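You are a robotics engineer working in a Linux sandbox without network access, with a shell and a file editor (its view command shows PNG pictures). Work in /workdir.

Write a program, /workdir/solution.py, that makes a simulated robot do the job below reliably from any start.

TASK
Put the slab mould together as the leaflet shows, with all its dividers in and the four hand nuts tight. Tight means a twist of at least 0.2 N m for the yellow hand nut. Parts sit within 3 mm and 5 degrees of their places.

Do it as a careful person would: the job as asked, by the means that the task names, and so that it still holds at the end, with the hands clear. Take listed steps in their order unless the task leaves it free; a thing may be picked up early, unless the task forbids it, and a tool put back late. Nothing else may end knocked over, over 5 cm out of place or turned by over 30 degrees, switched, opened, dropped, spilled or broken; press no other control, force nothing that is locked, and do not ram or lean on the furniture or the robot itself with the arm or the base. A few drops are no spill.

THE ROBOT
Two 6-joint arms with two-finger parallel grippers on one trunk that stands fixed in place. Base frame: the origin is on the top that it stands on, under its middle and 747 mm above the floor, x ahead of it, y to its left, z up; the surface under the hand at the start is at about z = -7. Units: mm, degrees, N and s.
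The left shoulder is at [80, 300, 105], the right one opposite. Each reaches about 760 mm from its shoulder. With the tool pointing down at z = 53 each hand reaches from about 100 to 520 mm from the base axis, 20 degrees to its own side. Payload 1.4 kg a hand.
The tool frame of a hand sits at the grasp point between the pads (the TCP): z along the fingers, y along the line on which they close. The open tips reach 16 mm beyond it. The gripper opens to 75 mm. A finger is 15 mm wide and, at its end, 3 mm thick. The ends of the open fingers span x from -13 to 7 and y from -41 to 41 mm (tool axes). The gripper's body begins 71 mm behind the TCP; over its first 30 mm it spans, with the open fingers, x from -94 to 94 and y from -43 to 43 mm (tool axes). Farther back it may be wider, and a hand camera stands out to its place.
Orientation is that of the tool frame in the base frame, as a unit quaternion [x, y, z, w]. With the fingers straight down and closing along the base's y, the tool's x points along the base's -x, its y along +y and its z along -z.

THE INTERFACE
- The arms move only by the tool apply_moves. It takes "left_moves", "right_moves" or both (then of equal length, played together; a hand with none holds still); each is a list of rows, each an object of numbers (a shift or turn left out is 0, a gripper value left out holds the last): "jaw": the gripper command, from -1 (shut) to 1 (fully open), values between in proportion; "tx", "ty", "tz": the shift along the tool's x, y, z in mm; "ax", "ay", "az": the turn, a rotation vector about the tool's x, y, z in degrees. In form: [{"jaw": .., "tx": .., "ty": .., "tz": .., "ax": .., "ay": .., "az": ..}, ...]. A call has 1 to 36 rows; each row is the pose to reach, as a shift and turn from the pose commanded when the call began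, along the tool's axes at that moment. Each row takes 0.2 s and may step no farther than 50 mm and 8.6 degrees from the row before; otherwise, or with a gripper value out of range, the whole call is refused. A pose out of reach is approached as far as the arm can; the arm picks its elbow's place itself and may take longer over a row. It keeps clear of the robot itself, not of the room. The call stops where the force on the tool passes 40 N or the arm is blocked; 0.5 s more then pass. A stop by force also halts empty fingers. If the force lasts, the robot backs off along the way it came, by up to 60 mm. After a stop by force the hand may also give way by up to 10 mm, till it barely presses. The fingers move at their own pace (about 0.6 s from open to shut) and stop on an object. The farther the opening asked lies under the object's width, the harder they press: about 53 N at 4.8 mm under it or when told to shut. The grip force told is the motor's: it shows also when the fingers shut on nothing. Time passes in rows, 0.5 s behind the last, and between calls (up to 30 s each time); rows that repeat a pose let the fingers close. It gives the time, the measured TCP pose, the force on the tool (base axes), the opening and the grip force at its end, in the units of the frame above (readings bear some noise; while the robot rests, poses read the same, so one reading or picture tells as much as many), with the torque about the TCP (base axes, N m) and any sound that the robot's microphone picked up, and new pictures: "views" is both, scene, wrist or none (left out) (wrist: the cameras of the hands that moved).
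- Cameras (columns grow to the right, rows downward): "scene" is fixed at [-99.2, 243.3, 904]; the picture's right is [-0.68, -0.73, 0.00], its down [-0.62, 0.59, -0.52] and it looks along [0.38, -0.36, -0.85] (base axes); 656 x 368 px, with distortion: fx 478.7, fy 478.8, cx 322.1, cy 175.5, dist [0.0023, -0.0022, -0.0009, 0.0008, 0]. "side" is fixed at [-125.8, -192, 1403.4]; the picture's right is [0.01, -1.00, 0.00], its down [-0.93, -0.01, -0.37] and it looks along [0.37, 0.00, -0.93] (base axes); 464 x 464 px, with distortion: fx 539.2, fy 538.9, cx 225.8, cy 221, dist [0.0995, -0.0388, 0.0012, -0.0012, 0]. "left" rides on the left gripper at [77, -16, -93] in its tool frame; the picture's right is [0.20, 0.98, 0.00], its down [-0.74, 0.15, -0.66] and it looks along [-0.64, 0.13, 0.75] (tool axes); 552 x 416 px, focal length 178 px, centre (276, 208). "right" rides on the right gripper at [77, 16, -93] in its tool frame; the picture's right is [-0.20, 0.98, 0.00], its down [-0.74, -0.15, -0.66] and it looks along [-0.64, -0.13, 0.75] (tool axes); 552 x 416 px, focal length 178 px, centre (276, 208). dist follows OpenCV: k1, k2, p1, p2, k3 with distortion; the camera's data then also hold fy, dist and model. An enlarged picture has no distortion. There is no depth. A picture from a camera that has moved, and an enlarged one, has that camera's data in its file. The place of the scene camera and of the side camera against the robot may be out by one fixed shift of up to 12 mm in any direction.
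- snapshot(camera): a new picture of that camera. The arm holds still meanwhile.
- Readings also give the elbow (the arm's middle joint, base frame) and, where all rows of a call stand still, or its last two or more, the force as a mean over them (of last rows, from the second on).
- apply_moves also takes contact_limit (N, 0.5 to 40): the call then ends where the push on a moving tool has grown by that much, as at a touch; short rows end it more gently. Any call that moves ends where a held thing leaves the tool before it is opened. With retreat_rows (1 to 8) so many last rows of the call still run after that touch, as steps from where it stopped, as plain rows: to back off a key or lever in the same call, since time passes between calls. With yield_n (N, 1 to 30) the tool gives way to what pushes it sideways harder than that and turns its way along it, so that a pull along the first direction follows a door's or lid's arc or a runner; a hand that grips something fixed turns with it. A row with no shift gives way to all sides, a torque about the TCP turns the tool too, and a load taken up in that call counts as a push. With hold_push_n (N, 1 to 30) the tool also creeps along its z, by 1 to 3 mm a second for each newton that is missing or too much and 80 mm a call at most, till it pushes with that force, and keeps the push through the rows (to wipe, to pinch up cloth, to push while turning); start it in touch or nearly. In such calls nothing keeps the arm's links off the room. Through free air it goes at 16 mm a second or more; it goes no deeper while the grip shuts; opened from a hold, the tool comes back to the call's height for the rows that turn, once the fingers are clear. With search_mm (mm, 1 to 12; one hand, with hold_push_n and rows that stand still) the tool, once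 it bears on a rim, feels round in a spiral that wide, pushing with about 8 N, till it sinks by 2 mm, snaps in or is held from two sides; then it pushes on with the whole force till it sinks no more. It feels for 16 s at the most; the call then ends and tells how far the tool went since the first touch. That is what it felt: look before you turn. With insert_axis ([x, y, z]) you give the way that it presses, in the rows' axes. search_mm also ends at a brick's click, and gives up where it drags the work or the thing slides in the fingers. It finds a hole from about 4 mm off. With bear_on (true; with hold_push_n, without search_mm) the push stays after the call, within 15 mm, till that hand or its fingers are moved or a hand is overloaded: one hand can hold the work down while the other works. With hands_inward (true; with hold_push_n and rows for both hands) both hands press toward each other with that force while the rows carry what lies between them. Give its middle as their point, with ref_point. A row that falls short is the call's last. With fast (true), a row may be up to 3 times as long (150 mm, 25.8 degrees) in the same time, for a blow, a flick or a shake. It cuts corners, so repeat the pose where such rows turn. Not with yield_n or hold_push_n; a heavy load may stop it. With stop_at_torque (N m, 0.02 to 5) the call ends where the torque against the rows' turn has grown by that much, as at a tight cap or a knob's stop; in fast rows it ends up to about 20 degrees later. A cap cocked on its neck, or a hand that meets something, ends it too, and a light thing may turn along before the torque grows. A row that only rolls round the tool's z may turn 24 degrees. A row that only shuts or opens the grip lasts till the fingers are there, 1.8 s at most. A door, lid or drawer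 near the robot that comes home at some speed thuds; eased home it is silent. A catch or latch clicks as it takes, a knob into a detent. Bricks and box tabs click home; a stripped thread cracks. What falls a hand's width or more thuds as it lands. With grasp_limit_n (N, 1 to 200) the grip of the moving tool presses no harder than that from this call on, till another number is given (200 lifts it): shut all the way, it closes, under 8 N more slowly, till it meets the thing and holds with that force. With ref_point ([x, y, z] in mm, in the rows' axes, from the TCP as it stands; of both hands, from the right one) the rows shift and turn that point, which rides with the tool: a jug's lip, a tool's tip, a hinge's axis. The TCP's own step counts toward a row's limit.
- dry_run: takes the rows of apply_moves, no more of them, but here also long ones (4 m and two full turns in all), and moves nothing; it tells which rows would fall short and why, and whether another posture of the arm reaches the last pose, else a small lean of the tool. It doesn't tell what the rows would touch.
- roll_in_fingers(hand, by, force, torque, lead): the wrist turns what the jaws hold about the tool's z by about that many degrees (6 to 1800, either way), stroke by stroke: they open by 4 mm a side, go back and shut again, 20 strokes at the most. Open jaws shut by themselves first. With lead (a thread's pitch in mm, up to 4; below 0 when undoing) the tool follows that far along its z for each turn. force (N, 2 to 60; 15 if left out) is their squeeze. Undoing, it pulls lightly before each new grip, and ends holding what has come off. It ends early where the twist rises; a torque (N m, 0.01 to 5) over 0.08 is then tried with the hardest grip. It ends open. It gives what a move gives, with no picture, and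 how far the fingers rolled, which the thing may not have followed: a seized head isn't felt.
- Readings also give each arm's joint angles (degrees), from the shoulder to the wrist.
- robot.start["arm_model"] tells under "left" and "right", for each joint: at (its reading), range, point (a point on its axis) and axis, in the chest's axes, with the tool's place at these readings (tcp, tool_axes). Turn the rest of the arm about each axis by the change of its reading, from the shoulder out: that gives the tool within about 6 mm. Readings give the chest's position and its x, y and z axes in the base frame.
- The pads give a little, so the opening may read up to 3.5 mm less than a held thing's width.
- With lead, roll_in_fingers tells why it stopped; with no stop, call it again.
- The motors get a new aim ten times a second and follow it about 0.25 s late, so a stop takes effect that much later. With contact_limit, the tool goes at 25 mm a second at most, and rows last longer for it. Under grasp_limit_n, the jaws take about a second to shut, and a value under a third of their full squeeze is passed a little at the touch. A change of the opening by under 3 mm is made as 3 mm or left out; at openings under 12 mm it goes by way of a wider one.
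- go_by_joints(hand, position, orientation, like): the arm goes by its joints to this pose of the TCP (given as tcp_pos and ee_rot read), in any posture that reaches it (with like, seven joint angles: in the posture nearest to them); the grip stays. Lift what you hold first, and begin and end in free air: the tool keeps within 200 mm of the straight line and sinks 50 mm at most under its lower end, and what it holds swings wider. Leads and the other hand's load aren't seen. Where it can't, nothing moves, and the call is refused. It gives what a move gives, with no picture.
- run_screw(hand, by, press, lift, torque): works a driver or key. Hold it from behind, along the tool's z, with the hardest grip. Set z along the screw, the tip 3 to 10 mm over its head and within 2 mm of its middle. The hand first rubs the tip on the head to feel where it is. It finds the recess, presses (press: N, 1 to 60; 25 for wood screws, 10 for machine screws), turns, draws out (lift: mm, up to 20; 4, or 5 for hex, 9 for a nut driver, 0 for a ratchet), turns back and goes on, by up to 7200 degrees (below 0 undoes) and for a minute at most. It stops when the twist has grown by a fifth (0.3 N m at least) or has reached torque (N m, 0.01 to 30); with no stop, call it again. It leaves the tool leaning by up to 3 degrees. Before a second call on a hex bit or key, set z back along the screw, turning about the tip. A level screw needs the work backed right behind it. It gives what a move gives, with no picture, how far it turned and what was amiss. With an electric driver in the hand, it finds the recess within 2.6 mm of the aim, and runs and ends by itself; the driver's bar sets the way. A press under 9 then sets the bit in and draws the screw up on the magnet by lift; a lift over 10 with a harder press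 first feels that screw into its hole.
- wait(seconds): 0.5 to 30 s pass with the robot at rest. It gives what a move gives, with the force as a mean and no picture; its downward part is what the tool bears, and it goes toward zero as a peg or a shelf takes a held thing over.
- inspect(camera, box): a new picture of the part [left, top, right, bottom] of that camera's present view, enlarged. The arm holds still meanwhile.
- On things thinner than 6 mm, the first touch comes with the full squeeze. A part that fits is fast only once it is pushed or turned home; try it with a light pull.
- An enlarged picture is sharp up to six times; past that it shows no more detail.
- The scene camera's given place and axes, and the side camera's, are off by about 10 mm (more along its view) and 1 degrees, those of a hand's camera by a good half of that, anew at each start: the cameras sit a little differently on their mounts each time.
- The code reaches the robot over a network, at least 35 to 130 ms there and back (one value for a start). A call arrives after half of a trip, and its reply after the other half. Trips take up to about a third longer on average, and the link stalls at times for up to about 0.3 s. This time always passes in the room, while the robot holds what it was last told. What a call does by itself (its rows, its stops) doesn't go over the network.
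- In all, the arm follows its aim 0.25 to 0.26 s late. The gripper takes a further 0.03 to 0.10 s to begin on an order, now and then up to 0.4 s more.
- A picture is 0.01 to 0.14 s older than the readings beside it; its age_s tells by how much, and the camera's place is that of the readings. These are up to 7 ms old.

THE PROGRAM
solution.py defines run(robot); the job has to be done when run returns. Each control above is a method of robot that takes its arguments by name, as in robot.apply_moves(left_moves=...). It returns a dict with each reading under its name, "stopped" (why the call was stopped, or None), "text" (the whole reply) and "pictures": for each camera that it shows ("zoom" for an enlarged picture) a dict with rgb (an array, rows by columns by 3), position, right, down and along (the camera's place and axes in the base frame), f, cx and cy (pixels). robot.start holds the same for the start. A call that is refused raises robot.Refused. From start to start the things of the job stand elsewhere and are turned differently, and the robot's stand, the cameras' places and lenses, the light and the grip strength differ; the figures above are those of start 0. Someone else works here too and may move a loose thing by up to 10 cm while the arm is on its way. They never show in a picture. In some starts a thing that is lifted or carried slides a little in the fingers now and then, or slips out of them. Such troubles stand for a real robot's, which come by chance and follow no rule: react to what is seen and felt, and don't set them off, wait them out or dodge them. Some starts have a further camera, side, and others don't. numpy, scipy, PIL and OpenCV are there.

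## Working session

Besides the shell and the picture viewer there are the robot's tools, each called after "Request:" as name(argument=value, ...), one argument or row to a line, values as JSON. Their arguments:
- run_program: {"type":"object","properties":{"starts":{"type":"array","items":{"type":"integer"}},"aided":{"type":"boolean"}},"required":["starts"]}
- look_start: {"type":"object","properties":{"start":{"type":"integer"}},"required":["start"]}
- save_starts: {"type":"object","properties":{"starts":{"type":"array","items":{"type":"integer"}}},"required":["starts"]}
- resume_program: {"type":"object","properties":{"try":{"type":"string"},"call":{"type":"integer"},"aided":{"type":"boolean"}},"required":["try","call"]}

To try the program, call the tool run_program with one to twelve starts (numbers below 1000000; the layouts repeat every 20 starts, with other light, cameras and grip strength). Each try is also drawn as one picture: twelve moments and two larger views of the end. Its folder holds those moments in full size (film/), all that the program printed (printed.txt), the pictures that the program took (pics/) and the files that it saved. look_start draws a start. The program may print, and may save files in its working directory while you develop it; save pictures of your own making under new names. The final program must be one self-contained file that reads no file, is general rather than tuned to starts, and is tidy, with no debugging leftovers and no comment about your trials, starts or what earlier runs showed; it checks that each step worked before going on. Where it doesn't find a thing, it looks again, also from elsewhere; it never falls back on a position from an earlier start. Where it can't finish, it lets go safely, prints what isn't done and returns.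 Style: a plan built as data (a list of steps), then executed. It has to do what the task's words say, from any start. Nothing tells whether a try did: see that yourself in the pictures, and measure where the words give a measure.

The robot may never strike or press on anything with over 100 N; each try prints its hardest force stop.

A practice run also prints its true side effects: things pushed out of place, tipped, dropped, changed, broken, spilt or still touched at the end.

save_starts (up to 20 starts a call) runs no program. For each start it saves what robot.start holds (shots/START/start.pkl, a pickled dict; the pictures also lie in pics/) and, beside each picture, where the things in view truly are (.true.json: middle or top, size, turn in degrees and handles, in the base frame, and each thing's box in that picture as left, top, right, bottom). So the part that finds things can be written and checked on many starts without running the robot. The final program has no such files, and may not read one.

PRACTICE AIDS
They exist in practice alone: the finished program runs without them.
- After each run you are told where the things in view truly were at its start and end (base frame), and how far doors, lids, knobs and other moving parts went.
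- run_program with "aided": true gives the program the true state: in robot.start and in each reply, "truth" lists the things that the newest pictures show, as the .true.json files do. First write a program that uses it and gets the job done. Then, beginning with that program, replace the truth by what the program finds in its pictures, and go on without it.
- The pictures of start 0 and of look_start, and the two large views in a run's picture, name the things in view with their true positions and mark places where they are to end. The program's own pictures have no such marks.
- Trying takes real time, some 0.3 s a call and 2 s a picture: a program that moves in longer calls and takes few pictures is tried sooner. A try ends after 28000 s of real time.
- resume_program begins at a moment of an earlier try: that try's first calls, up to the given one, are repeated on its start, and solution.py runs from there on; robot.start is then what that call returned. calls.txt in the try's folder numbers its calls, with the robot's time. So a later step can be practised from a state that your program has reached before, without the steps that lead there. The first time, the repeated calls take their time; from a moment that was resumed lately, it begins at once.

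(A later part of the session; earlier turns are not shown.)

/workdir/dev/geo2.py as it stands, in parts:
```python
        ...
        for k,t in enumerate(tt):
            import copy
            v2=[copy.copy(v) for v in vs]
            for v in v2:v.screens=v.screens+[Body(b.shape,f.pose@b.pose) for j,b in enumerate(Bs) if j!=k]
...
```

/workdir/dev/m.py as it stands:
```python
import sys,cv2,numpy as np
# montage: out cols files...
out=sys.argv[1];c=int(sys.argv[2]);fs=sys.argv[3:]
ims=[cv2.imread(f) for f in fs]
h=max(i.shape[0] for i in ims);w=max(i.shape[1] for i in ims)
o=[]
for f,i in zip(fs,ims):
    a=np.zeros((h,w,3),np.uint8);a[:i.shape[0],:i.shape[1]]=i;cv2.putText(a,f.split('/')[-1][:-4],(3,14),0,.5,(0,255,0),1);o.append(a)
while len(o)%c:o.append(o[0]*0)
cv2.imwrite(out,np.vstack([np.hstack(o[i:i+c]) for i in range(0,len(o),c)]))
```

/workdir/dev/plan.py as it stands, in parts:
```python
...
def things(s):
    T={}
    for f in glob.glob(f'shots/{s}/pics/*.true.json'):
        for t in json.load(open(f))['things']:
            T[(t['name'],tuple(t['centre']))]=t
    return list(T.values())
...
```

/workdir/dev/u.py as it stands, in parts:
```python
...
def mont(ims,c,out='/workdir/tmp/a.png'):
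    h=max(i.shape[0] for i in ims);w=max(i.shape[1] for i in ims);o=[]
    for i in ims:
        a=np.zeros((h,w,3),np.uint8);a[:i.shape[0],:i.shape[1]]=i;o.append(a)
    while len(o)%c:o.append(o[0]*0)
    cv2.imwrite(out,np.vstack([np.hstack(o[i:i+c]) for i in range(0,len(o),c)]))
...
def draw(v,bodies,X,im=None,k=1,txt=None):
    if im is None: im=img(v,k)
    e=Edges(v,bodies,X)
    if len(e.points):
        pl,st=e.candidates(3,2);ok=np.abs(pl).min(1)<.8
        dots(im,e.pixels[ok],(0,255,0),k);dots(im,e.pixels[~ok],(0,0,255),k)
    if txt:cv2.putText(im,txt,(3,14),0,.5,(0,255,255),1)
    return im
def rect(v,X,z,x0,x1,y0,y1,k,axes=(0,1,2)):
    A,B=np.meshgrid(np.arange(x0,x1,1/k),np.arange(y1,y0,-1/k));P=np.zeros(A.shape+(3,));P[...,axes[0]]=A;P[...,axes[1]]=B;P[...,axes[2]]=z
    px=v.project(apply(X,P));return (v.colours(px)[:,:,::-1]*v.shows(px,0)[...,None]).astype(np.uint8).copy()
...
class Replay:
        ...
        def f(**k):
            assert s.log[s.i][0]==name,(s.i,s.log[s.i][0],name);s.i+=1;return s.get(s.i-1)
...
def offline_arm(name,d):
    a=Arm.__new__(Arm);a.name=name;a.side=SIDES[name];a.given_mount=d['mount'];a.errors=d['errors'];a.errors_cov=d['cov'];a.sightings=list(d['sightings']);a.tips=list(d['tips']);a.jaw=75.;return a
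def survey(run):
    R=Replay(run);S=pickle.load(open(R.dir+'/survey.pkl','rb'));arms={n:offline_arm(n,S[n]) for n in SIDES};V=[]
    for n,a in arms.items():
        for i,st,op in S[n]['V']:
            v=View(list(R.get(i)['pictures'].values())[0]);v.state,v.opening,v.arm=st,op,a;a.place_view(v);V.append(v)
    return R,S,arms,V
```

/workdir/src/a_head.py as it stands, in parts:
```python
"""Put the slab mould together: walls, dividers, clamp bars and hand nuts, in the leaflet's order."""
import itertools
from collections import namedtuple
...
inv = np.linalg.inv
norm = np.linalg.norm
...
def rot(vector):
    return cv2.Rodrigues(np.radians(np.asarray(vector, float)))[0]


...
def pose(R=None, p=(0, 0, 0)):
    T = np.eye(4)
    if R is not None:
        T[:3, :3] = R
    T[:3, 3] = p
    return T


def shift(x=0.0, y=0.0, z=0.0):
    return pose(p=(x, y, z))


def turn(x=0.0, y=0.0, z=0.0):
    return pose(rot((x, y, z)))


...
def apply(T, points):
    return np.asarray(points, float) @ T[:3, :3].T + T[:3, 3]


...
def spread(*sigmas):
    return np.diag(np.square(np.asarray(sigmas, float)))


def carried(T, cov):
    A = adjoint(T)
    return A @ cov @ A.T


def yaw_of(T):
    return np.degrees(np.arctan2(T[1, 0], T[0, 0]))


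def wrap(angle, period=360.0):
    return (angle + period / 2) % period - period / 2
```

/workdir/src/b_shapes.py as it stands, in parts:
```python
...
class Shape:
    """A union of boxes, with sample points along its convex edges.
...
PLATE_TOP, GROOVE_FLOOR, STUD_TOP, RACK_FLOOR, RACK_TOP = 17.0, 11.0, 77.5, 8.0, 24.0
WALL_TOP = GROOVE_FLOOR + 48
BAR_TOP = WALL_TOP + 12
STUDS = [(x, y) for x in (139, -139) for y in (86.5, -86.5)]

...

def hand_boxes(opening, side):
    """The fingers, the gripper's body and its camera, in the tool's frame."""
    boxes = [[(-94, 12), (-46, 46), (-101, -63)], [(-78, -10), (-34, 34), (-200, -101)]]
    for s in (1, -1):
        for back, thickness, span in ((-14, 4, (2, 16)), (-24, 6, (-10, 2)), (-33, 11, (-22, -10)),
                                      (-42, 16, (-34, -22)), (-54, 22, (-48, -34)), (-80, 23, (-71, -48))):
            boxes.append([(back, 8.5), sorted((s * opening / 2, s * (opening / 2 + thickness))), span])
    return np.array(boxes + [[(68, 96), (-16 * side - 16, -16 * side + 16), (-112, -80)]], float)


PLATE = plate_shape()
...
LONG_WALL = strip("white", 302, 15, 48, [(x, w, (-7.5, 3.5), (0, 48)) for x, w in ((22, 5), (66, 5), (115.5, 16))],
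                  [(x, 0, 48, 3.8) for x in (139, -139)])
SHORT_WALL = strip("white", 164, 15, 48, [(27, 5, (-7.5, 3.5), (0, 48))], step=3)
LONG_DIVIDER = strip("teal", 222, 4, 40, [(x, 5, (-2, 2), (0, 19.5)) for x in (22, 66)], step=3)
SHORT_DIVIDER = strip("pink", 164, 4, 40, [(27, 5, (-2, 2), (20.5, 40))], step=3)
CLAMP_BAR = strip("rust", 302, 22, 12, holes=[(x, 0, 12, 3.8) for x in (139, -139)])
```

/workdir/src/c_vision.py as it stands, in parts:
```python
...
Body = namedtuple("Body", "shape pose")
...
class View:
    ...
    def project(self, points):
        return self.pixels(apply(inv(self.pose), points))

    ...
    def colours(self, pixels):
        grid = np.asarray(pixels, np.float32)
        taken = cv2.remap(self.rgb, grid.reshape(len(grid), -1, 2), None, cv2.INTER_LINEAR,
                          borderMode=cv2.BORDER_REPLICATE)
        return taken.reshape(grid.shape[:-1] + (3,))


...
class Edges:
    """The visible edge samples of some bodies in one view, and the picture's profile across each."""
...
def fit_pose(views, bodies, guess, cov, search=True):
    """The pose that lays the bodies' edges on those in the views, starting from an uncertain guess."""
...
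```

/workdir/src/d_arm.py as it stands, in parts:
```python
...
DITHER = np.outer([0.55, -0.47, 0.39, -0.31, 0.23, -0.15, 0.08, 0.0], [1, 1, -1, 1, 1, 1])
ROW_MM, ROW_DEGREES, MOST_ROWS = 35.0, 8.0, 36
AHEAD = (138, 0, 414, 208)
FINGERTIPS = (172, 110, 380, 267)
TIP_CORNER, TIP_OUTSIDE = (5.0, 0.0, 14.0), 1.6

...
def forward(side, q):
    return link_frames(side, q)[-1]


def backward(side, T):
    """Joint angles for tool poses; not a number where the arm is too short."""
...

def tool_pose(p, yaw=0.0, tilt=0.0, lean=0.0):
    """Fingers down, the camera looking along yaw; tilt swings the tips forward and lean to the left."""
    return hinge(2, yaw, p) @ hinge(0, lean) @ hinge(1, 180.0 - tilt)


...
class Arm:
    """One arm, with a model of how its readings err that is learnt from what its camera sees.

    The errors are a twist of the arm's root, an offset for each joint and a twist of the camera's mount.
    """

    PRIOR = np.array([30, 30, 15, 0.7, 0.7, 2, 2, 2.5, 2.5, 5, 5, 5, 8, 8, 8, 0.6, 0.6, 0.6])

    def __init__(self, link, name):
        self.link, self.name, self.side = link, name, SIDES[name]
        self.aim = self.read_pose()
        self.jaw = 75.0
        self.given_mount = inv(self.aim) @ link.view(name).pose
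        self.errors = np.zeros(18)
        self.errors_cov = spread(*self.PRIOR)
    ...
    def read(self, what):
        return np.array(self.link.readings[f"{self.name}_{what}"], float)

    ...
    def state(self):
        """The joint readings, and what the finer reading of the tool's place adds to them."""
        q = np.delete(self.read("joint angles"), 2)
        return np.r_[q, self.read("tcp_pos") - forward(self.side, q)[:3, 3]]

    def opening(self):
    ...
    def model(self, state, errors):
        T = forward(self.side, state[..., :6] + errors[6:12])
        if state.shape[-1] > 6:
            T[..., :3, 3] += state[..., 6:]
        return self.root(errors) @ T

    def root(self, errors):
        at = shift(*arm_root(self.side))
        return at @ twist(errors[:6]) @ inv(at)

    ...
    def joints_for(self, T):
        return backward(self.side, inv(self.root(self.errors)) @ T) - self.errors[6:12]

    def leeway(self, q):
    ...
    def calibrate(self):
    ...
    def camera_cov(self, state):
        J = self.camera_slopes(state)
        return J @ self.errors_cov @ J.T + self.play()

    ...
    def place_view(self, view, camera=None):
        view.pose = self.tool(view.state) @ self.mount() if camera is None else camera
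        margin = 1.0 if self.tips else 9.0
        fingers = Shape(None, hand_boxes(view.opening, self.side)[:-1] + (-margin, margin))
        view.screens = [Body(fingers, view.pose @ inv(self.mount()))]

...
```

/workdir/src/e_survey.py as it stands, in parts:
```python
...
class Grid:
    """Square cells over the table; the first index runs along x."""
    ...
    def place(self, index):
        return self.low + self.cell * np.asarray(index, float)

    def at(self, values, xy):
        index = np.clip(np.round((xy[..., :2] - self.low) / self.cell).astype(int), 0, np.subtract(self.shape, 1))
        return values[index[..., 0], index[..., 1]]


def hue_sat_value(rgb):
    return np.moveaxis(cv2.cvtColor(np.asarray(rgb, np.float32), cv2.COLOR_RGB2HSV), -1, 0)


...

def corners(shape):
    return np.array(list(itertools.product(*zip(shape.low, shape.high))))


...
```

```bash
cd /workdir
python3 - <<'E'
s=open('src/d_arm.py').read()
s=s.replace('''def tool_pose(p, yaw''','''def sag(q):
    """What the arm's weight adds to the joint angles, unseen by the motors."""
    upper, fore, hand, aside = np.moveaxis(np.sin(np.radians(np.concatenate(
        [np.cumsum(q[..., 1:4], -1) - (0, 13.8, 0), q[..., 4:5] - 90], -1))), -1, 0)
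    return np.stack([0 * hand, 0.32 * upper + 0.19 * fore + 0.05 * hand, 0.14 * fore + 0.04 * hand,
                     0.2 * hand + 0.12 * np.tanh(12 * hand), -0.25 * aside - 0.05 * np.tanh(12 * aside), 0 * hand], -1)


def tool_pose(p, yaw''')
s=s.replace("PRIOR = np.array([30, 30, 15, 0.7, 0.7, 2, 2, 2.5, 2.5, 5, 5, 5, 8, 8, 8, 0.6, 0.6, 0.6])","PRIOR = np.array([30, 30, 15, 1.2, 1.2, 2, 2, 2, 2, 5, 5, 5, 8, 8, 10, 0.6, 0.6, 0.6])")
s=s.replace('''        """The joint readings, and what the finer reading of the tool's place adds to them."""
        q = np.delete(self.read("joint angles"), 2)
        return np.r_[q, self.read("tcp_pos") - forward(self.side, q)[:3, 3]]
''','''        """The joint readings less the first joint's backlash, and what the tool's finer reading adds to them."""
        q = np.delete(self.read("joint angles"), 2)
        finer = self.read("tcp_pos") - forward(self.side, q)[:3, 3]
        q[0] -= np.clip(0.7 * (backward(self.side, self.aim)[0] - q[0]), -BACKLASH, BACKLASH)
        return np.r_[q, finer]
''')
s=s.replace('''        T = forward(self.side, state[..., :6] + errors[6:12])
''','''        q = state[..., :6] + errors[6:12]
        T = forward(self.side, q + sag(q))
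''')
s=s.replace('''        return backward(self.side, inv(self.root(self.errors)) @ T) - self.errors[6:12]
''','''        q = backward(self.side, inv(self.root(self.errors)) @ T)
        return q - sag(q) - self.errors[6:12]
''')
s=s.replace("ROW_MM, ROW_DEGREES","BACKLASH = 0.11\nROW_MM, ROW_DEGREES",1).replace("(5.0, 0.0, 14.0), 1.6","(5.0, 0.0, 14.0), 1.5")
open('src/d_arm.py','w').write(s)

s=open('src/b_shapes.py').read()
s=s.replace('''def hand_boxes(opening''','''def nut_shape():
    """A six-lobed knob with a lobe on its x axis."""
    shape = Shape("yellow", [[(-9.5, 9.5), (-4, 4), (0, 13)], [(-7.2, 7.2), (-9.5, 9.5), (0, 13)]], [(0, 0, 13, 3.1)])
    a = np.radians(np.arange(0, 360, 5))
    rim = (11.45 + 1.05 * np.cos(6 * a))[:, None] * np.c_[np.cos(a), np.sin(a), 0 * a]
    along = np.roll(rim, -1, 0) - np.roll(rim, 1, 0)
    along /= norm(along, axis=1, keepdims=True)
    up = np.tile((0.0, 0.0, 1.0), (len(a), 1))
    out = np.cross(along, up)
    shape.samples = np.concatenate([shape.samples[-16:], np.stack([rim + 13 * up, along, up, out], 1),
                                    np.stack([rim, along, -up, out], 1)[::2]])
    shape.low, shape.high = np.array([-12.5, -11.3, 0]), np.array([12.5, 11.3, 13])
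    return shape


def hand_boxes(opening''')
s+='''NUT = nut_shape()

# seats: where such parts belong in the mould; entry: the height at which they begin to go in;
# levels: what they may stand on while loose; period: the turn after which they look the same;
# holds: where along them the fingers may take them; tips: how high above their foot the fingertips then are.
Kind = namedtuple("Kind", "name shape seats entry levels period holds tips")
KINDS = {kind.name: kind for kind in (
    Kind("long wall", LONG_WALL, [turn(z=a) @ shift(0, -86.5, GROOVE_FLOOR) for a in (0, 180)],
         STUD_TOP, (0, RACK_FLOOR), 360, (0, 44, -44), 25),
    Kind("short wall", SHORT_WALL, [turn(z=a) @ shift(0, -115.5, GROOVE_FLOOR) for a in (90, -90)],
         WALL_TOP, (0, RACK_FLOOR), 360, (0, 45), 25),
    Kind("long divider", LONG_DIVIDER, [shift(0, y, PLATE_TOP) for y in (27, -27)],
         WALL_TOP, (RACK_FLOOR,), 180, (0, 44, -44), 21),
    Kind("short divider", SHORT_DIVIDER, [shift(x, 0, PLATE_TOP) @ turn(z=90) for x in (22, -22, 66, -66)],
         WALL_TOP, (RACK_FLOOR,), 180, (2, -3, -50), 22),
    Kind("clamp bar", CLAMP_BAR, [shift(0, y, WALL_TOP) for y in (86.5, -86.5)],
         STUD_TOP, (0,), 180, (70,), 1.5),
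    Kind("hand nut", NUT, [shift(x, y, BAR_TOP) for x, y in STUDS], STUD_TOP, (0,), 60, (0,), 1.5),
)}
'''
open('src/b_shapes.py','w').write(s)

s=open('src/e_survey.py').read()
s=s.replace('''    def at(self, values, xy):''','''    def window(self, xy, radius):
        return tuple(slice(*np.maximum((c + np.array([-radius, radius])) / self.cell, 0).astype(int))
                     for c in xy[:2] - self.low)

    def paint(self, image, points, value):
        """Fills the outline of the points."""
        outline = np.round((points[:, 1::-1] - self.low[::-1]) / self.cell * 16).astype(np.int32)
        return cv2.fillConvexPoly(image, cv2.convexHull(outline), float(value), shift=4)

    def at(self, values, xy):''')
open('src/e_survey.py','w').write(s)
s=open('dev/u.py').read()
s=s.replace("a.jaw=75.;return a","a.jaw=75.;a.calibrate();return a")
open('dev/u.py','w').write(s)
E
cat > src/f_detect.py <<'E'


# ---------------------------------------------------------------- finding the loose parts

TABLE = Grid(2.0)
# For each material: its hue, how far the hue may stray, and its least and greatest saturation.
COLOURS = {"wood": (36, 14, 0.25, 0.75), "white": (0, 181, 0.0, 0.2), "teal": (186, 25, 0.22, 1.0),
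           "pink": (338, 24, 0.17, 1.0), "rust": (18, 10, 0.35, 1.0), "yellow": (45, 10, 0.58, 1.0)}


class Part:
    def __init__(self, kind, where):
        self.kind, self.shape, self.pose = kind, kind.shape, where


def coloured(rgb, material):
    hue, sat, _ = hue_sat_value(rgb)
    middle, stray, least, most = COLOURS[material]
    return (np.abs(wrap(hue - middle)) < stray) & (sat >= least) & (sat <= most)


def disc(diameter):
    cells = int(diameter / TABLE.cell) // 2 * 2 + 1
    return cv2.getStructuringElement(cv2.MORPH_ELLIPSE, (cells, cells))


def standing(T, level):
    return shift(*T[:2, 3], level) @ turn(z=yaw_of(T))


def clear_of_hand(view):
    """For each pixel a weight that fades out toward the fingers and the picture's rim."""
    mask = np.pad(np.ones(view.size[::-1] - 2, np.uint8), 1)
    hand = view.screens[0]
    for box in hand.shape.boxes:
        pixels = view.project(apply(hand.pose, list(itertools.product(*box))))
        cv2.fillConvexPoly(mask, cv2.convexHull(np.clip(pixels, -3000, 3000).astype(np.int32)), 0)
    return np.minimum(cv2.distanceTransform(mask, cv2.DIST_L2, 3) / 12, 1)


def top_view(views, z):
    """The table as seen from above, blended from many views so that what lies at height z is sharp."""
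    total = np.zeros(TABLE.shape + (4,), np.float32)
    points = TABLE.points(z)
    for view in views:
        eye = view.pose[:3, 3]
        window = TABLE.window(eye, 2.2 * (eye[2] - z))
        pixels = view.project(points[window]).astype(np.float32)
        steepness = (eye[2] - z) / norm(points[window] - eye, axis=2)
        weight = cv2.remap(clear_of_hand(view), pixels, None, cv2.INTER_LINEAR)
        weight *= view.f * np.maximum(steepness - 0.41, 0) ** 2
        total[window] += np.dstack([view.colours(pixels) * weight[..., None], weight])
    return total[..., :3] / (total[..., 3:] + 1e-6)


def strip_guesses(top, shape, count):
    """Places and turns at which a bright line in the top view has the length of this shape."""
    length, width, _ = shape.high - shape.low
    light = top.max(2) * coloured(top, shape.material)
    ridge = cv2.morphologyEx(light, cv2.MORPH_TOPHAT, disc(width + (40 if width > 20 else 10)))
    votes = np.clip((ridge / (light + 1) - 0.04) / 0.12, 0, 1) * (light > 0.85 * cv2.dilate(light, disc(12)))
    xy, votes = TABLE.xy[votes > 0], votes[votes > 0]
    guesses = []
    while len(guesses) < count and len(xy) > 20:
        best = (0, None)
        for yaw in np.arange(0, 180, 1.5):
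            turned = xy @ rot((0, 0, yaw))[:2, :2]
            corner = turned.min(0) - (length, 2 * width)
            index = np.round((turned - corner) / (4, 2)).astype(int)
            size = index.max(0) + (int(length / 4), int(width))
            cells = np.bincount(index @ (size[1], 1), votes, size.prod()).reshape(size).astype(np.float32)
            across, along = int(width / 2) // 2 * 2 + 1, int(length / 4) // 2 * 2 + 1
            inside, longer = [cv2.boxFilter(cells, -1, (across, n), normalize=False) for n in (along, along + 12)]
            score = (inside - 4 * (longer - inside)) / (2 * across * along)
            if score.max() > best[0]:
                middle = corner + np.multiply(np.unravel_index(score.argmax(), size), (4, 2))
                best = (score.max(), turn(z=yaw) @ shift(*middle))
        if best[0] < 0.2:
            break
        guesses.append(best[1])
        rest = (np.abs(apply(inv(best[1]), np.c_[xy, 0 * votes])[:, :2]) > (length / 2, width / 2 + 5)).any(1)
        xy, votes = xy[rest], votes[rest]
    return guesses


def nut_guesses(top, count):
    share = cv2.filter2D(coloured(top, "yellow").astype(np.float32), -1, disc(22) / disc(22).sum())
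    guesses = []
    while len(guesses) < count and share.max() > 0.4:
        xy = TABLE.place(np.unravel_index(share.argmax(), TABLE.shape))
        guesses.append(shift(*xy))
        share[TABLE.window(xy, 20)] = 0
    return guesses


def resting_cov(view, T, mm, degrees):
    """Doubt about how a thing that stands level at about T appears in a view."""
    return spread(mm, mm, 0.8, 0.3, 0.3, degrees) + carried(inv(T) @ view.pose, 3 * view.cov)


def screened(views, bodies):
    """Copies of the views in which these bodies hide what lies behind them."""
    views = [copy.copy(view) for view in views]
    for view in views:
        view.screens = view.screens + list(bodies)
    return views


def best_views(views, part, count):
    def worth(view):
        points = apply(part.pose, Edges(view, [Body(part.shape, np.eye(4))], part.pose, stride=3).points)
        depth = apply(inv(view.pose), points)[:, 2]
        return np.sum(np.sqrt(view.f / depth) * (view.pose[2, 3] / norm(points - view.pose[:3, 3], axis=1)))

    return sorted(views, key=worth, reverse=True)[:count]


def confirm(views, kind, guess):
    """Tries a guess on each level and each way round against the edges in the best views."""
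    views = best_views(views, Part(kind, guess), 4)
    bodies = [Body(kind.shape, np.eye(4))]
    turns, doubt = {360: ((0, 180), 1.0), 180: ((0,), 1.0), 60: ((0, 20, 40), 8.0)}[kind.period]
    found = []
    for level, yaw in itertools.product(kind.levels, turns):
        T = standing(guess @ turn(z=yaw), level)
        fits = [fit_pose([view], bodies, T, resting_cov(view, T, 3, doubt)) for view in views]
        T = standing(max(fits, key=lambda fit: fit.count).pose, level)
        fit = fit_pose(views, bodies, T, spread(2, 2, 1, 0.3, 0.3, doubt), search=False)
        alone = np.average([f.support for f in fits], weights=[f.count + 1e-3 for f in fits])
        found.append((0.7 * alone + 0.3 * fit.support, Part(kind, standing(fit.pose, level))))
    return max(found, key=lambda pair: pair[0])


def overlap(a, b):
    spine = apply(inv(b.pose) @ a.pose, np.linspace(a.shape.low * (1, 0, 0), a.shape.high * (1, 0, 0), 30))
    return (np.abs(spine[:, :2]) < b.shape.high[:2] + 1).all(1).any()


def find_parts(views, kinds, allowed, others=()):
    """The loose parts of these kinds that show in the views, within the allowed cells of the table."""
    tops, guesses = {}, []
    for kind in kinds:
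        z = round(np.mean(kind.levels) + kind.shape.high[2])
        if z not in tops:
            tops[z] = top_view(views, z) * allowed[..., None]
        count = len(kind.seats) + 2
        places = nut_guesses(tops[z], count) if kind.shape is NUT else strip_guesses(tops[z], kind.shape, count)
        guesses += [confirm(screened(views, others), kind, place) for place in places]
    parts = []
    for _, part in sorted(guesses, key=lambda pair: -pair[0]):
        if sum(p.kind is part.kind for p in parts) < len(part.kind.seats):
            likely = [p for score, p in guesses if score > 0.5 and not overlap(part, p)]
            part.score, again = confirm(screened(views, [*others, *likely]), part.kind, part.pose)
            again.score = part.score
            if part.score > 0.55 and not any(overlap(again, p) for p in parts):
                parts.append(again)
    return parts, guesses


def find_leaflet(top):
    """The middle of the line on which the leaflet's stand meets the table, with x pointing into it."""
    light = top.min(2)
    seen = light > 5
    pale = np.where(seen, np.where(light > 1.7 * np.median(light[seen]), 1.0, -1.0), 0).astype(np.float32)
    pale = cv2.resize(pale * np.where((pale > 0) & ~coloured(top, "white"), -1, 1).astype(np.float32),
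                      None, fx=0.5, fy=0.5, interpolation=cv2.INTER_NEAREST)
    span = np.arange(-66, 67) * 2 * TABLE.cell
    patch = np.stack(np.meshgrid(span, span, [0], indexing="ij"), -1)[:, :, 0]
    found = []
    for yaw in np.arange(-30, 31, 1.5):
        x, y, _ = np.moveaxis(apply(turn(z=-yaw), patch), -1, 0)
        board = (x >= 0) & (x < 40) & (np.abs(y) < LEAFLET_HALF)
        rim = (x > -12) & (x < 16) & (np.abs(y) < LEAFLET_HALF + 30)
        match = cv2.filter2D(pale, -1, np.where(board, 1.0, -1.0 * rim).astype(np.float32),
                             borderType=cv2.BORDER_CONSTANT)
        found.append((match.max(), yaw, np.unravel_index(match.argmax(), match.shape)))
    _, yaw, index = max(found)
    return shift(*TABLE.place(2 * np.array(index))) @ turn(z=yaw)
E
python3 - <<'E'
import re
s=open('/workdir/src/a_head.py').read().replace("import itertools","import copy\nimport itertools");open('/workdir/src/a_head.py','w').write(s)
s=open('/workdir/src/b_shapes.py').read().replace("STUDS = [","LEAFLET_HALF = 215.0\nSTUDS = [");open('/workdir/src/b_shapes.py','w').write(s)
s=open('/workdir/src/d_arm.py').read().replace("        margin = 1.0 if self.tips else 9.0\n","        view.cov = self.camera_cov(view.state)\n        margin = 1.0 if self.tips else 9.0\n");open('/workdir/src/d_arm.py','w').write(s)
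E
cat > tmp/t.py <<'E'
exec(open('/workdir/dev/u.py').read())
sys.path.insert(0,'dev');from plan import things
for run in sys.argv[1:]:
    R,S,arms,V=survey(run);t=time.time()
    top=top_view(V,3);L=find_leaflet(top)
    allowed=np.ones(TABLE.shape,np.uint8);TABLE.paint(allowed,apply(L,[(x,y,0) for x in (2,400) for y in (215,-215)]),0)
    parts,G=find_parts(V,KINDS.values(),allowed,[Body(PLATE,S['plate'])])
    T=things(int(run.split('start')[1]));print(run,round(time.time()-t),'leaflet',L[:2,3]-S['plate'][:2,3],yaw_of(L),len(parts),len(T))
    nm=lambda t:t['name'].replace('mould ','').replace('yellow ','')
    d=np.median([p.pose[:2,3] for p in parts if 'divider' in p.kind.name],0)-np.median([t['centre'][:2] for t in T if 'divider' in t['name']],0)
    for k in KINDS:
        o=[]
        for p in parts:
            if p.kind.name==k:
                t=min([t for t in T if nm(t)==k],key=lambda t:norm(p.pose[:2,3]-d-t['centre'][:2]))
                o.append(f"{p.score:.2f}{np.round(p.pose[:2,3]-d-t['centre'][:2]).astype(int)}{wrap(yaw_of(p.pose)-t['yaw'],p.kind.period):.0f},{p.pose[2,3]-t['foot_top_z'][0]+min(t['foot_top_z'][0] for t in T):.0f}")
        print('  ',k,' '.join(o),'|',' '.join(f'{s:.2f}' for s,p in G if p.kind.name==k))
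E
python3 tmp/t.py 010_start4 010_start5 & python3 tmp/t.py 011_start0 011_start14 > tmp/o2; wait; cat tmp/o2
```

```text
010_start4 21 leaflet [-394.23 -687.11] 6.000000000000001 13 16
   long wall 0.97[2 1]0,0 0.91[1 0]-0,0 | 0.89 0.97 0.17 0.18
   short wall 0.90[1 0]0,0 | 0.23 0.90 0.44 0.22
   long divider 0.77[ 0 -1]0,0 0.63[-44   0]1,0 | 0.56 0.77
   short divider 0.91[1 0]0,0 0.87[0 0]0,0 0.85[0 0]0,0 0.90[0 0]0,0 | 0.85 0.81 0.91 0.87
   clamp bar 0.99[2 1]0,0 0.91[3 1]-0,0 | 0.99 0.91 0.30 0.30
   hand nut 0.56[-1  1]-28,0 0.55[-3  0]-30,0 | 0.46 0.51 0.54 0.40 0.50
010_start5 19 leaflet [-342.58 -845.31] 0.0 14 16
   long wall 0.94[0 0]0,0 0.92[-1  1]0,-8 | 0.94 0.94 0.46 0.44
   short wall 0.99[0 0]0,0 0.90[0 1]0,-8 | 0.90 0.99 0.20 0.42
   long divider 0.75[2 1]0,0 0.59[-43   2]0,0 | 0.71 0.55 0.10
   short divider 0.89[1 0]0,0 0.83[1 0]0,0 0.87[1 0]0,0 0.87[0 0]0,0 | 0.89 0.73 0.85 0.79 0.41
   clamp bar 0.92[-2  1]-0,0 0.90[-1  1]-0,0 | 0.91 0.92 0.25
   hand nut 0.75[-1 -2]30,0 0.71[-1 -3]-28,0 | 0.41 0.48 0.75 0.71 0.65
011_start0 21 leaflet [495.16 375.46] 1.5000000000000002 14 16
   long wall 0.82[-6  1]-1,0 0.84[-6  2]-1,0 | 0.79 0.83 0.47 0.25
   short wall 0.97[-3  0]0,0 0.86[-6  1]-1,0 | 0.90 0.97 0.17 0.31
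   long divider 0.78[1 1]-0,0 0.70[1 1]-0,0 | 0.78 0.69
   short divider 0.85[0 0]-0,0 0.84[-1  0]-0,0 0.80[0 1]-0,0 0.76[0 0]0,0 | 0.84 0.79 0.85 0.80 0.17
   clamp bar 0.89[-6 -4]-0,0 0.87[-5  1]-1,0 | 0.89 0.82 0.10
   hand nut 0.74[-3 -4]29,0 0.60[ 0 -2]-24,0 | 0.57 0.73 0.43 0.45 0.68
011_start14 19 leaflet [-259.43 -840.41] -28.5 12 16
   long wall 0.98[-2  0]0,-8 0.92[-2  1]-0,-8 | 0.92 0.96 0.19 0.39
   short wall 0.95[-2 -1]-0,-8 0.93[-2  0]-0,0 | 0.17 0.93 0.21 0.95
   long divider 0.78[0 0]-0,0 0.72[0 0]-0,0 | 0.78 0.72
   short divider 0.91[0 0]-0,0 0.88[1 0]-0,0 0.86[-1  0]-0,0 0.80[-1  0]-0,0 | 0.85 0.88 0.79 0.91
   clamp bar 0.99[-2  1]-0,0 0.95[-2  0]-0,0 | 0.96 0.99
   hand nut  | 0.47 0.43 0.48 0.41
```

```bash
cd /workdir && cat > tmp/t2.py <<'E'
exec(open('/workdir/dev/u.py').read())
ims=[]
for run in ('010_start4','011_start14'):
    R,S,arms,V=survey(run)
    top=top_view(V,13);k=KINDS['hand nut']
    for g in nut_guesses(top,4):
        s,p=confirm(V,k,g);v=best_views(V,p,1)[0];B=[Body(NUT,np.eye(4))]
        f=fit_pose([v],B,p.pose,resting_cov(v,p.pose,2,5));c=v.project(apply(f.pose,(0,0,6))).astype(int)
        im=np.pad(draw(v,B,f.pose,k=6),((200,200),(200,200),(0,0)));ims.append(im[c[1]*6+20:c[1]*6+380,c[0]*6+20:c[0]*6+380]);print(f.support,f.pose[2,3])
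R,S,arms,V=survey('010_start4');t=top_view(V,48)[TABLE.window(np.array([390,220]),180)]
ims+=[cv2.resize(x[::-1,::-1,::-1].astype(np.uint8),None,fx=2,fy=2) for x in (t,t*coloured(t,'teal')[...,None])]
mont(ims,5)
E
python3 tmp/t2.py
```

```text
0.38613861386138615 1.2072511698995871
0.45714285714285713 1.0940769713598069
0.4095238095238095 0.7755726330814269
0.41414141414141414 0.7181198106964475
0.4215686274509804 0.6755341717502503
0.38235294117647056 0.26464998894261715
0.44660194174757284 0.6129311501376373
0.40404040404040403 0.2014634681265939
```

View /workdir/tmp/a.png

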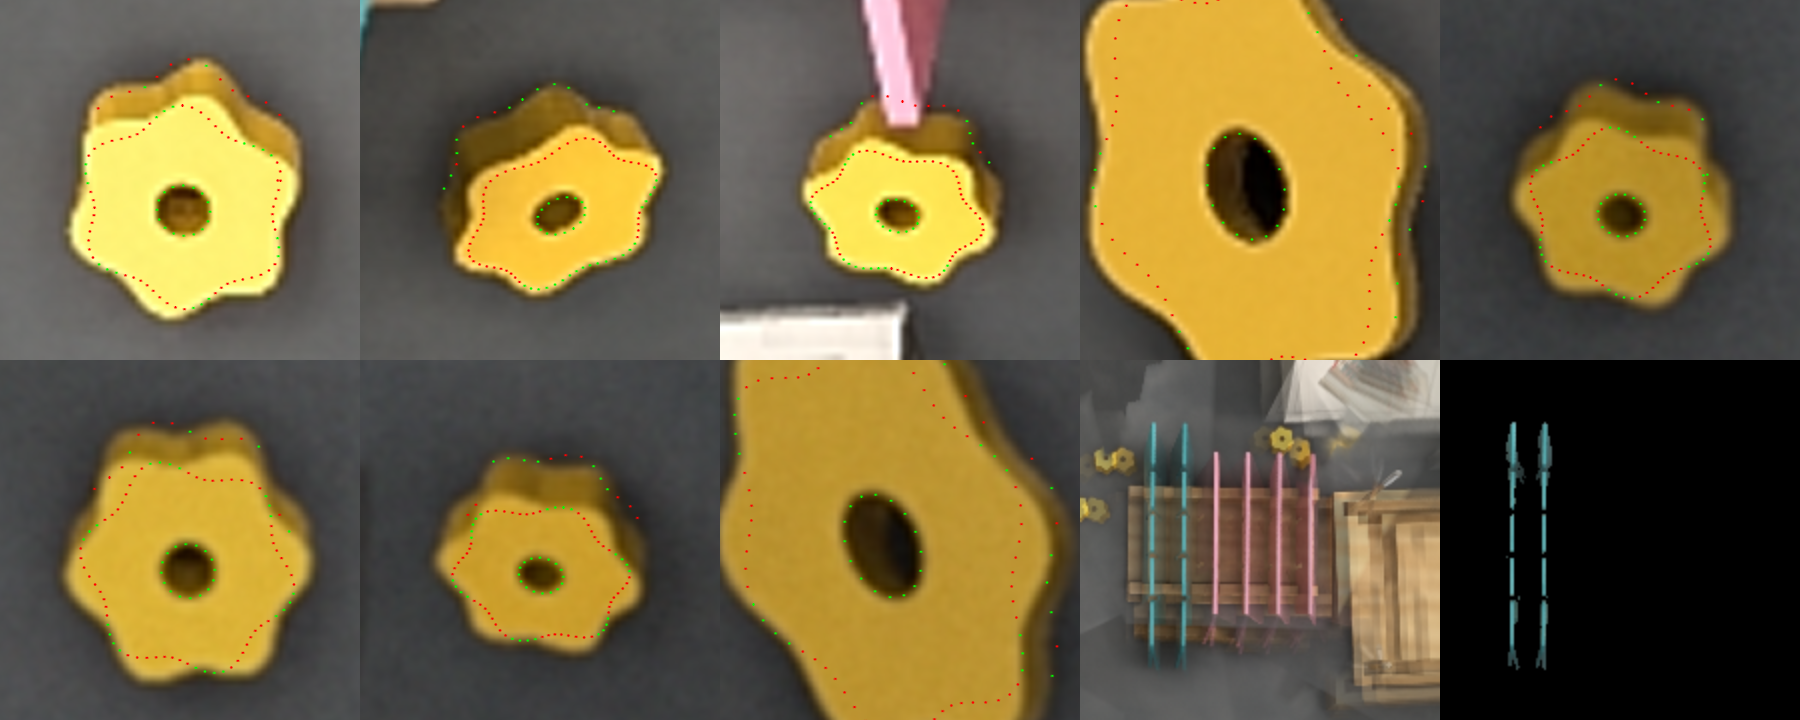

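```bash
cd /workdir && cat > tmp/t2.py <<'E'
exec(open('/workdir/dev/u.py').read())
for run in ('010_start4','011_start14','011_start8'):
    R,S,arms,V=survey(run)
    top=top_view(V,13);k=KINDS['hand nut']
    for g in nut_guesses(top,4):
        v=best_views(V,Part(k,g),1)[0]
        im=rect(v,g,13,-22,22,-22,22,10).astype(float);r=im[...,1];m=r>.5*(np.percentile(r,90)+max(np.percentile(r,30),.6*np.percentile(r,90)))
        c=max(cv2.findContours(m.astype(np.uint8),0,1)[0],key=len)[:,0]/10;M=cv2.moments(c.astype(np.float32));c=c-(M['m10']/M['m00'],M['m01']/M['m00']);a=np.arctan2(c[:,1],c[:,0])
        x=np.linalg.lstsq(np.c_[a*0+1,np.cos(6*a),np.sin(6*a)],norm(c,axis=1),rcond=None)[0];a=a-np.arctan2(x[2],x[1])/6
        print(np.linalg.lstsq(np.c_[a*0+1,np.cos(6*a),np.cos(12*a)],norm(c,axis=1),rcond=None)[0],v.pose[2,3])
E
python3 tmp/t2.py
```

```text
[12.63  1.21  0.05] 251.61813769664042
[12.58  1.16  0.03] 251.61813769664042
[12.54  1.2  -0.02] 251.15208754821654
[12.57  1.2   0.02] 248.3962228392116
[12.64  1.18  0.03] 263.77887760581586
[12.67  1.2   0.01] 263.3699081709084
[12.64  1.15 -0.  ] 261.8738304064009
[12.52  1.19  0.03] 263.77887760581586
[12.51  1.22  0.  ] 255.33673858875193
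[12.56  1.19  0.03] 255.82543791944693
[12.48  1.21  0.02] 255.33673858875193
[12.44  1.21  0.01] 253.55589834955597
```

```bash
cd /workdir && python3 - <<'E'
s=open('src/b_shapes.py').read()
s=s.replace("(11.45 + 1.05 * np.cos","(12.55 + 1.22 * np.cos").replace("np.array([-12.5, -11.3, 0]), np.array([12.5, 11.3, 13])","np.array([-13.7, -12.5, 0]), np.array([13.7, 12.5, 13])")
s=s.replace("[[(-9.5, 9.5), (-4, 4), (0, 13)], [(-7.2, 7.2), (-9.5, 9.5), (0, 13)]]","[[(-10.5, 10.5), (-4, 4), (0, 13)], [(-7.8, 7.8), (-10.5, 10.5), (0, 13)]]")
open('src/b_shapes.py','w').write(s)
s=open('src/f_detect.py').read()
s=s.replace('''    votes = np.clip((ridge / (light + 1) - 0.04) / 0.12, 0, 1) * (light > 0.85 * cv2.dilate(light, disc(12)))
''','''    crest = (light > 0.85 * cv2.dilate(light, disc(12))) & (light > 0.7 * cv2.dilate(light, np.ones((61, 61))))
    votes = np.clip((ridge / (light + 1) - 0.04) / 0.12, 0, 1) * crest
''')
s=s.replace("score = (inside - 4 * (longer - inside)) / (2 * across * along)","score = (2 * inside - longer) / (2 * across * along)")
a=s.index('def confirm');b=s.index('def overlap')
s=s[:a]+'''def confirm(views, kind, guess):
    """Tries a guess, each way round, against the edges in the best views. Gives its support and the part."""
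    guess = standing(guess, np.mean(kind.levels))
    views = best_views(views, Part(kind, guess), 4)
    bodies = [Body(kind.shape, np.eye(4))]
    turns, doubt = {360: ((0, 180), 1.0), 180: ((0,), 1.0), 60: ((0, 20, 40), 8.0)}[kind.period]
    rise = np.std(kind.levels)
    found = []
    for yaw in turns:
        T = guess @ turn(z=yaw)
        fits = [fit_pose([view], bodies, T, resting_cov(view, T, 3, doubt) + spread(4, 0, rise, 0, 0, 0))
                for view in views]
        T = max(fits, key=lambda fit: fit.count).pose
        fit = fit_pose(views, bodies, standing(T, T[2, 3]), spread(2, 2, 1 + rise, 0.3, 0.3, doubt), search=False)
        alone = np.average([f.support for f in fits], weights=[f.count + 1e-3 for f in fits])
        level = min(kind.levels, key=lambda z: abs(z - fit.pose[2, 3]))
        found.append((0.7 * alone + 0.3 * fit.support, Part(kind, standing(fit.pose, level))))
        found[-1][1].z = fit.pose[2, 3] - level
    return max(found, key=lambda pair: pair[0])


'''+s[b:]
a=s.index('def find_parts');b=s.index('def find_leaflet')
s=s[:a]+'''def find_parts(views, kind, allowed, others):
    """The parts of this kind that show in the views within the allowed cells, the surest first."""
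    allowed = allowed.astype(np.uint8)
    for other in others:
        TABLE.paint(allowed, apply(other.pose, corners(other.shape, 4)), 0)
    top = top_view(views, np.mean(kind.levels) + kind.shape.high[2]) * allowed[..., None]
    count = len(kind.seats) + 2
    guesses = nut_guesses(top, count) if kind.shape is NUT else strip_guesses(top, kind.shape, count)
    tried = sorted([confirm(screened(views, others), kind, guess) for guess in guesses], key=lambda pair: -pair[0])
    parts = []
    for support, part in tried:
        if 0.35 < support < 0.75:
            neighbours = [p for s, p in tried if s > 0.5 and not overlap(part, p)]
            support, part = confirm(screened(views, [*others, *neighbours]), kind, part.pose)
        part.score = support
        if support > 0.58 and not any(overlap(part, p) for p in parts):
            parts.append(part)
    return parts, tried


'''+s[b:]
a=s.index('def find_leaflet')
s=s[:a]+'''def find_leaflet(top, plate):
    """The middle of the line on which the leaflet's stand meets the table behind the plate; x points into it."""
    light = top.min(2)
    pale = coloured(top, "white") & (light > 1.7 * np.percentile(light[light > 5], 35))
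    pale = np.where(pale, 1, -1.0 * (light > 5))[::2, ::2].astype(np.float32)
    away = TABLE.xy[::2, ::2] - plate[:2, 3]
    behind = (away[..., 0] > 100) & (away[..., 0] < 340) & (np.abs(away[..., 1]) < 350)
    span = np.arange(-66, 67) * 2 * TABLE.cell
    patch = np.stack(np.meshgrid(span, span, [0], indexing="ij"), -1)[:, :, 0]
    found = []
    for yaw in np.arange(-30, 31, 1.5):
        x, y, _ = np.moveaxis(apply(turn(z=-yaw), patch), -1, 0)
        board = (x >= 0) & (x < 16) & (np.abs(y) < LEAFLET_HALF)
        rim = (x > -16) & (x < 16) & (np.abs(y) < LEAFLET_HALF + 30)
        pattern = np.where(board, 1.0, -1.0 * rim).astype(np.float32)
        match = cv2.filter2D(pale, -1, pattern, borderType=cv2.BORDER_CONSTANT) * behind
        found.append((match.max(), yaw, np.unravel_index(match.argmax(), match.shape)))
    _, yaw, index = max(found)
    return shift(*TABLE.place(2 * np.array(index))) @ turn(z=yaw)
'''
open('src/f_detect.py','w').write(s)
s=open('src/e_survey.py').read()
s=s.replace('''def corners(shape):
    return np.array(list(itertools.product(*zip(shape.low, shape.high))))''','''def corners(shape, margin=0.0):
    return np.array(list(itertools.product(*zip(shape.low - margin, shape.high + margin))))''')
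open('src/e_survey.py','w').write(s)
E
cat > dev/det.py <<'E'
exec(open('/workdir/dev/u.py').read())
sys.path.insert(0,'dev');from plan import things
for run in sys.argv[1:]:
    R,S,arms,V=survey(run);t=time.time()
    top=top_view(V,3);L=find_leaflet(top,S['plate'])
    allowed=np.ones(TABLE.shape,np.uint8);TABLE.paint(allowed,apply(L,[(x,y,0) for x in (2,400) for y in (215,-215)]),0)
    parts=[];G=[]
    for k in KINDS.values():
        p,g=find_parts(V,k,allowed,[Body(PLATE,S['plate'])]+parts);parts+=p;G+=g
    T=things(int(run.split('start')[1]));print(run,round(time.time()-t),'leaflet',L[:2,3]-S['plate'][:2,3],round(yaw_of(L)),len(parts),len(T),end=' ')
    im=top.copy();im[cv2.morphologyEx(allowed,cv2.MORPH_GRADIENT,np.ones((2,2)))>0]=(0,255,0);cv2.imwrite(f'tmp/top_{run}.png',cv2.resize(im[::-1,::-1,::-1],None,fx=.7,fy=.7))
    nm=lambda t:t['name'].replace('mould ','').replace('yellow ','')
    d=np.median([p.pose[:2,3] for p in parts if 'divider' in p.kind.name],0)-np.median([t['centre'][:2] for t in T if 'divider' in t['name']],0)
    for k in KINDS:
        print(f"[{min([p.score for p in parts if p.kind.name==k]):.2f}",end=' ')
        for p in parts:
            if p.kind.name==k:
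                t=min([t for t in T if nm(t)==k],key=lambda t:norm(p.pose[:2,3]-d-t['centre'][:2]))
                e=p.pose[:2,3]-d-t['centre'][:2];y=wrap(yaw_of(p.pose)-t['yaw']+30*(k=='hand nut'),p.kind.period);z=p.pose[2,3]-t['foot_top_z'][0]+min(t['foot_top_z'][0] for t in T)
                if norm(e)>7 or abs(y)>3 or abs(z)>2 or abs(p.z)>2.5:print(f"!{k} {p.score:.2f}{np.round(e)}{y:.0f},{z:.0f} {p.z:.1f}",end=' ')
        print('%.2f]'%([s for s,p in G if p.kind.name==k]+[0]*5)[len(KINDS[k].seats)],end='')
    print()
E
export OMP_NUM_THREADS=1 OPENBLAS_NUM_THREADS=1; python3 dev/det.py 010_start{4,5,15,18} 011_start{0,2} & python3 dev/det.py 011_start{6,8,12,14,16,17} > tmp/o2; wait; cat tmp/o2; python3 dev/m.py tmp/a.png 3 tmp/top_*
```

```text
010_start4 14 leaflet [ 185.77 -175.11] 3 16 16 [0.89 0.45][0.87 0.26][0.75 0.00][0.84 !short divider 0.91[0. 0.]0,0 -3.3 !short divider 0.90[0. 0.]0,0 -3.4 !short divider 0.87[ 0. -0.]0,0 -4.2 0.00][0.91 0.00][0.83 0.83]
010_start5 13 leaflet [209.42 -17.31] -3 16 16 [0.93 0.56][0.90 0.41][0.75 !long divider 0.77[2. 1.]0,0 -4.3 !long divider 0.75[2. 2.]0,0 -4.4 0.00][0.77 !short divider 0.78[1. 1.]0,0 -2.7 0.00][0.91 0.00][0.83 !hand nut 0.85[0. 1.]-0,0 -2.5 !hand nut 0.84[0. 0.]0,0 -2.6 0.79]
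010_start15 13 leaflet [207.01  -1.39] -2 9 16 [0.90 !long wall 0.91[ 31. -53.]-1,0 -2.5 !long wall 0.90[ 30. -53.]-0,0 -0.7 0.12][0.93 !short wall 0.93[ 31. -53.]-1,0 -2.7 0.07][0.64 !long divider 0.72[ 17. -26.]-0,0 -3.7 !long divider 0.64[ 36. -53.]0,0 -2.7 0.19]011_start6 14 leaflet [195.43 -53.79] -4 16 16 [0.89 !long wall 0.94[-8.  0.]-0,0 -1.8 !long wall 0.89[-8.  1.]-0,0 -1.5 0.54][0.85 !short wall 0.85[-8.  1.]-0,0 -2.1 0.27][0.80 !long divider 0.84[ 0. -0.]-0,0 -3.0 0.00][0.88 0.00][0.89 !clamp bar 0.98[-9.  1.]-0,0 -1.1 !clamp bar 0.89[-10.   1.]-0,0 -0.2 0.00][0.83 0.82]
011_start8 13 leaflet [198.59 102.34] 2 16 16 [0.84 0.50][0.87 0.29][0.80 !long divider 0.83[ 0. -0.]0,0 -2.7 0.00][0.85 !short divider 0.90[-1. -0.]-0,0 -2.8 !short divider 0.89[-0. -0.]0,0 -2.5 !short divider 0.85[0. 0.]0,0 -2.8 0.00][0.89 0.00][0.89 0.00]
011_start12 14 leaflet [204.83  -4.45] 7 16 16 [0.60 !long wall 0.95[-2.  1.]-0,0 -2.9 !long wall 0.94[-2.  0.]-0,0 -3.1 !long wall 0.60[113. 243.]-111,-8 -2.7 0.59][0.92 !short wall 0.92[-2.  0.]-0,0 -3.2 0.40][0.73 0.00][0.85 !short divider 0.89[-1. -0.]-0,0 -2.9 !short divider 0.87[-0.  0.]0,0 -2.8 !short divider 0.87[ 0. -0.]0,0 -2.8 0.00][0.97 !clamp bar 0.99[-3. -1.]0,0 -2.6 !clamp bar 0.97[-2. -1.]0,0 -3.4 0.00][0.84 !hand nut 0.86[ 0. -1.]0,0 -2.5 0.82]
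011_start14 13 leaflet [192.57  27.59] 2 16 16 [0.92 0.49][0.93 0.25][0.72 0.00][0.79 0.00][0.95 !clamp bar 0.95[-2.  0.]-0,0 -2.7 0.00][0.83 0.00]
011_start16 13 leaflet [179.18 -20.69] -2 16 16 [0.91 0.41][0.89 0.32][0.75 !long divider 0.76[1. 0.]0,0 -3.8 !long divider 0.75[0. 0.]0,0 -3.4 0.00][0.81 0.00][0.94 0.00][0.81 0.81]
011_start17 14 leaflet [201.97  55.92] 6 16 16 [0.87 !long wall 0.90[-9. -2.]-1,0 -1.9 !long wall 0.87[-10.  -3.]-1,0 -2.1 0.47][0.88 !short wall 0.91[-9. -2.]-1,0 -2.4 !short wall 0.88[-8. -2.]-1,0 -2.2 0.40][0.80 !long divider 0.82[1. 0.]-0,0 -3.9 !long divider 0.80[2. 0.]-0,0 -3.6 0.00][0.83 !short divider 0.90[-1. -0.]-0,0 -3.9 !short divider 0.85[0. 0.]-0,0 -3.6 !short divider 0.85[-0. -0.]-0,0 -3.5 !short divider 0.83[-0. -0.]-0,0 -4.0 0.00][0.97 !clamp bar 0.98[-11.  -2.]-1,0 -2.3 !clamp bar 0.97[-13.  -2.]-1,0 -1.3 0.00][0.87 !hand nut 0.89[ 2. -3.]-2,0 -3.2 0.86][ WARN:0@14.602] global loadsave.cpp:1063 imwrite_ Unsupported depth image for selected encoder is fallbacked to CV_8U.
[ WARN:0@15.099] global loadsave.cpp:1063 imwrite_ Unsupported depth image for selected encoder is fallbacked to CV_8U.
Traceback (most recent call last):
  File "/workdir/dev/det.py", line 15, in <module>
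    print(f"[{min([p.score for p in parts if p.kind.name==k]):.2f}",end=' ')
              ~~~^^^^^^^^^^^^^^^^^^^^^^^^^^^^^^^^^^^^^^^^^^^^
ValueError: min() iterable argument is empty
```

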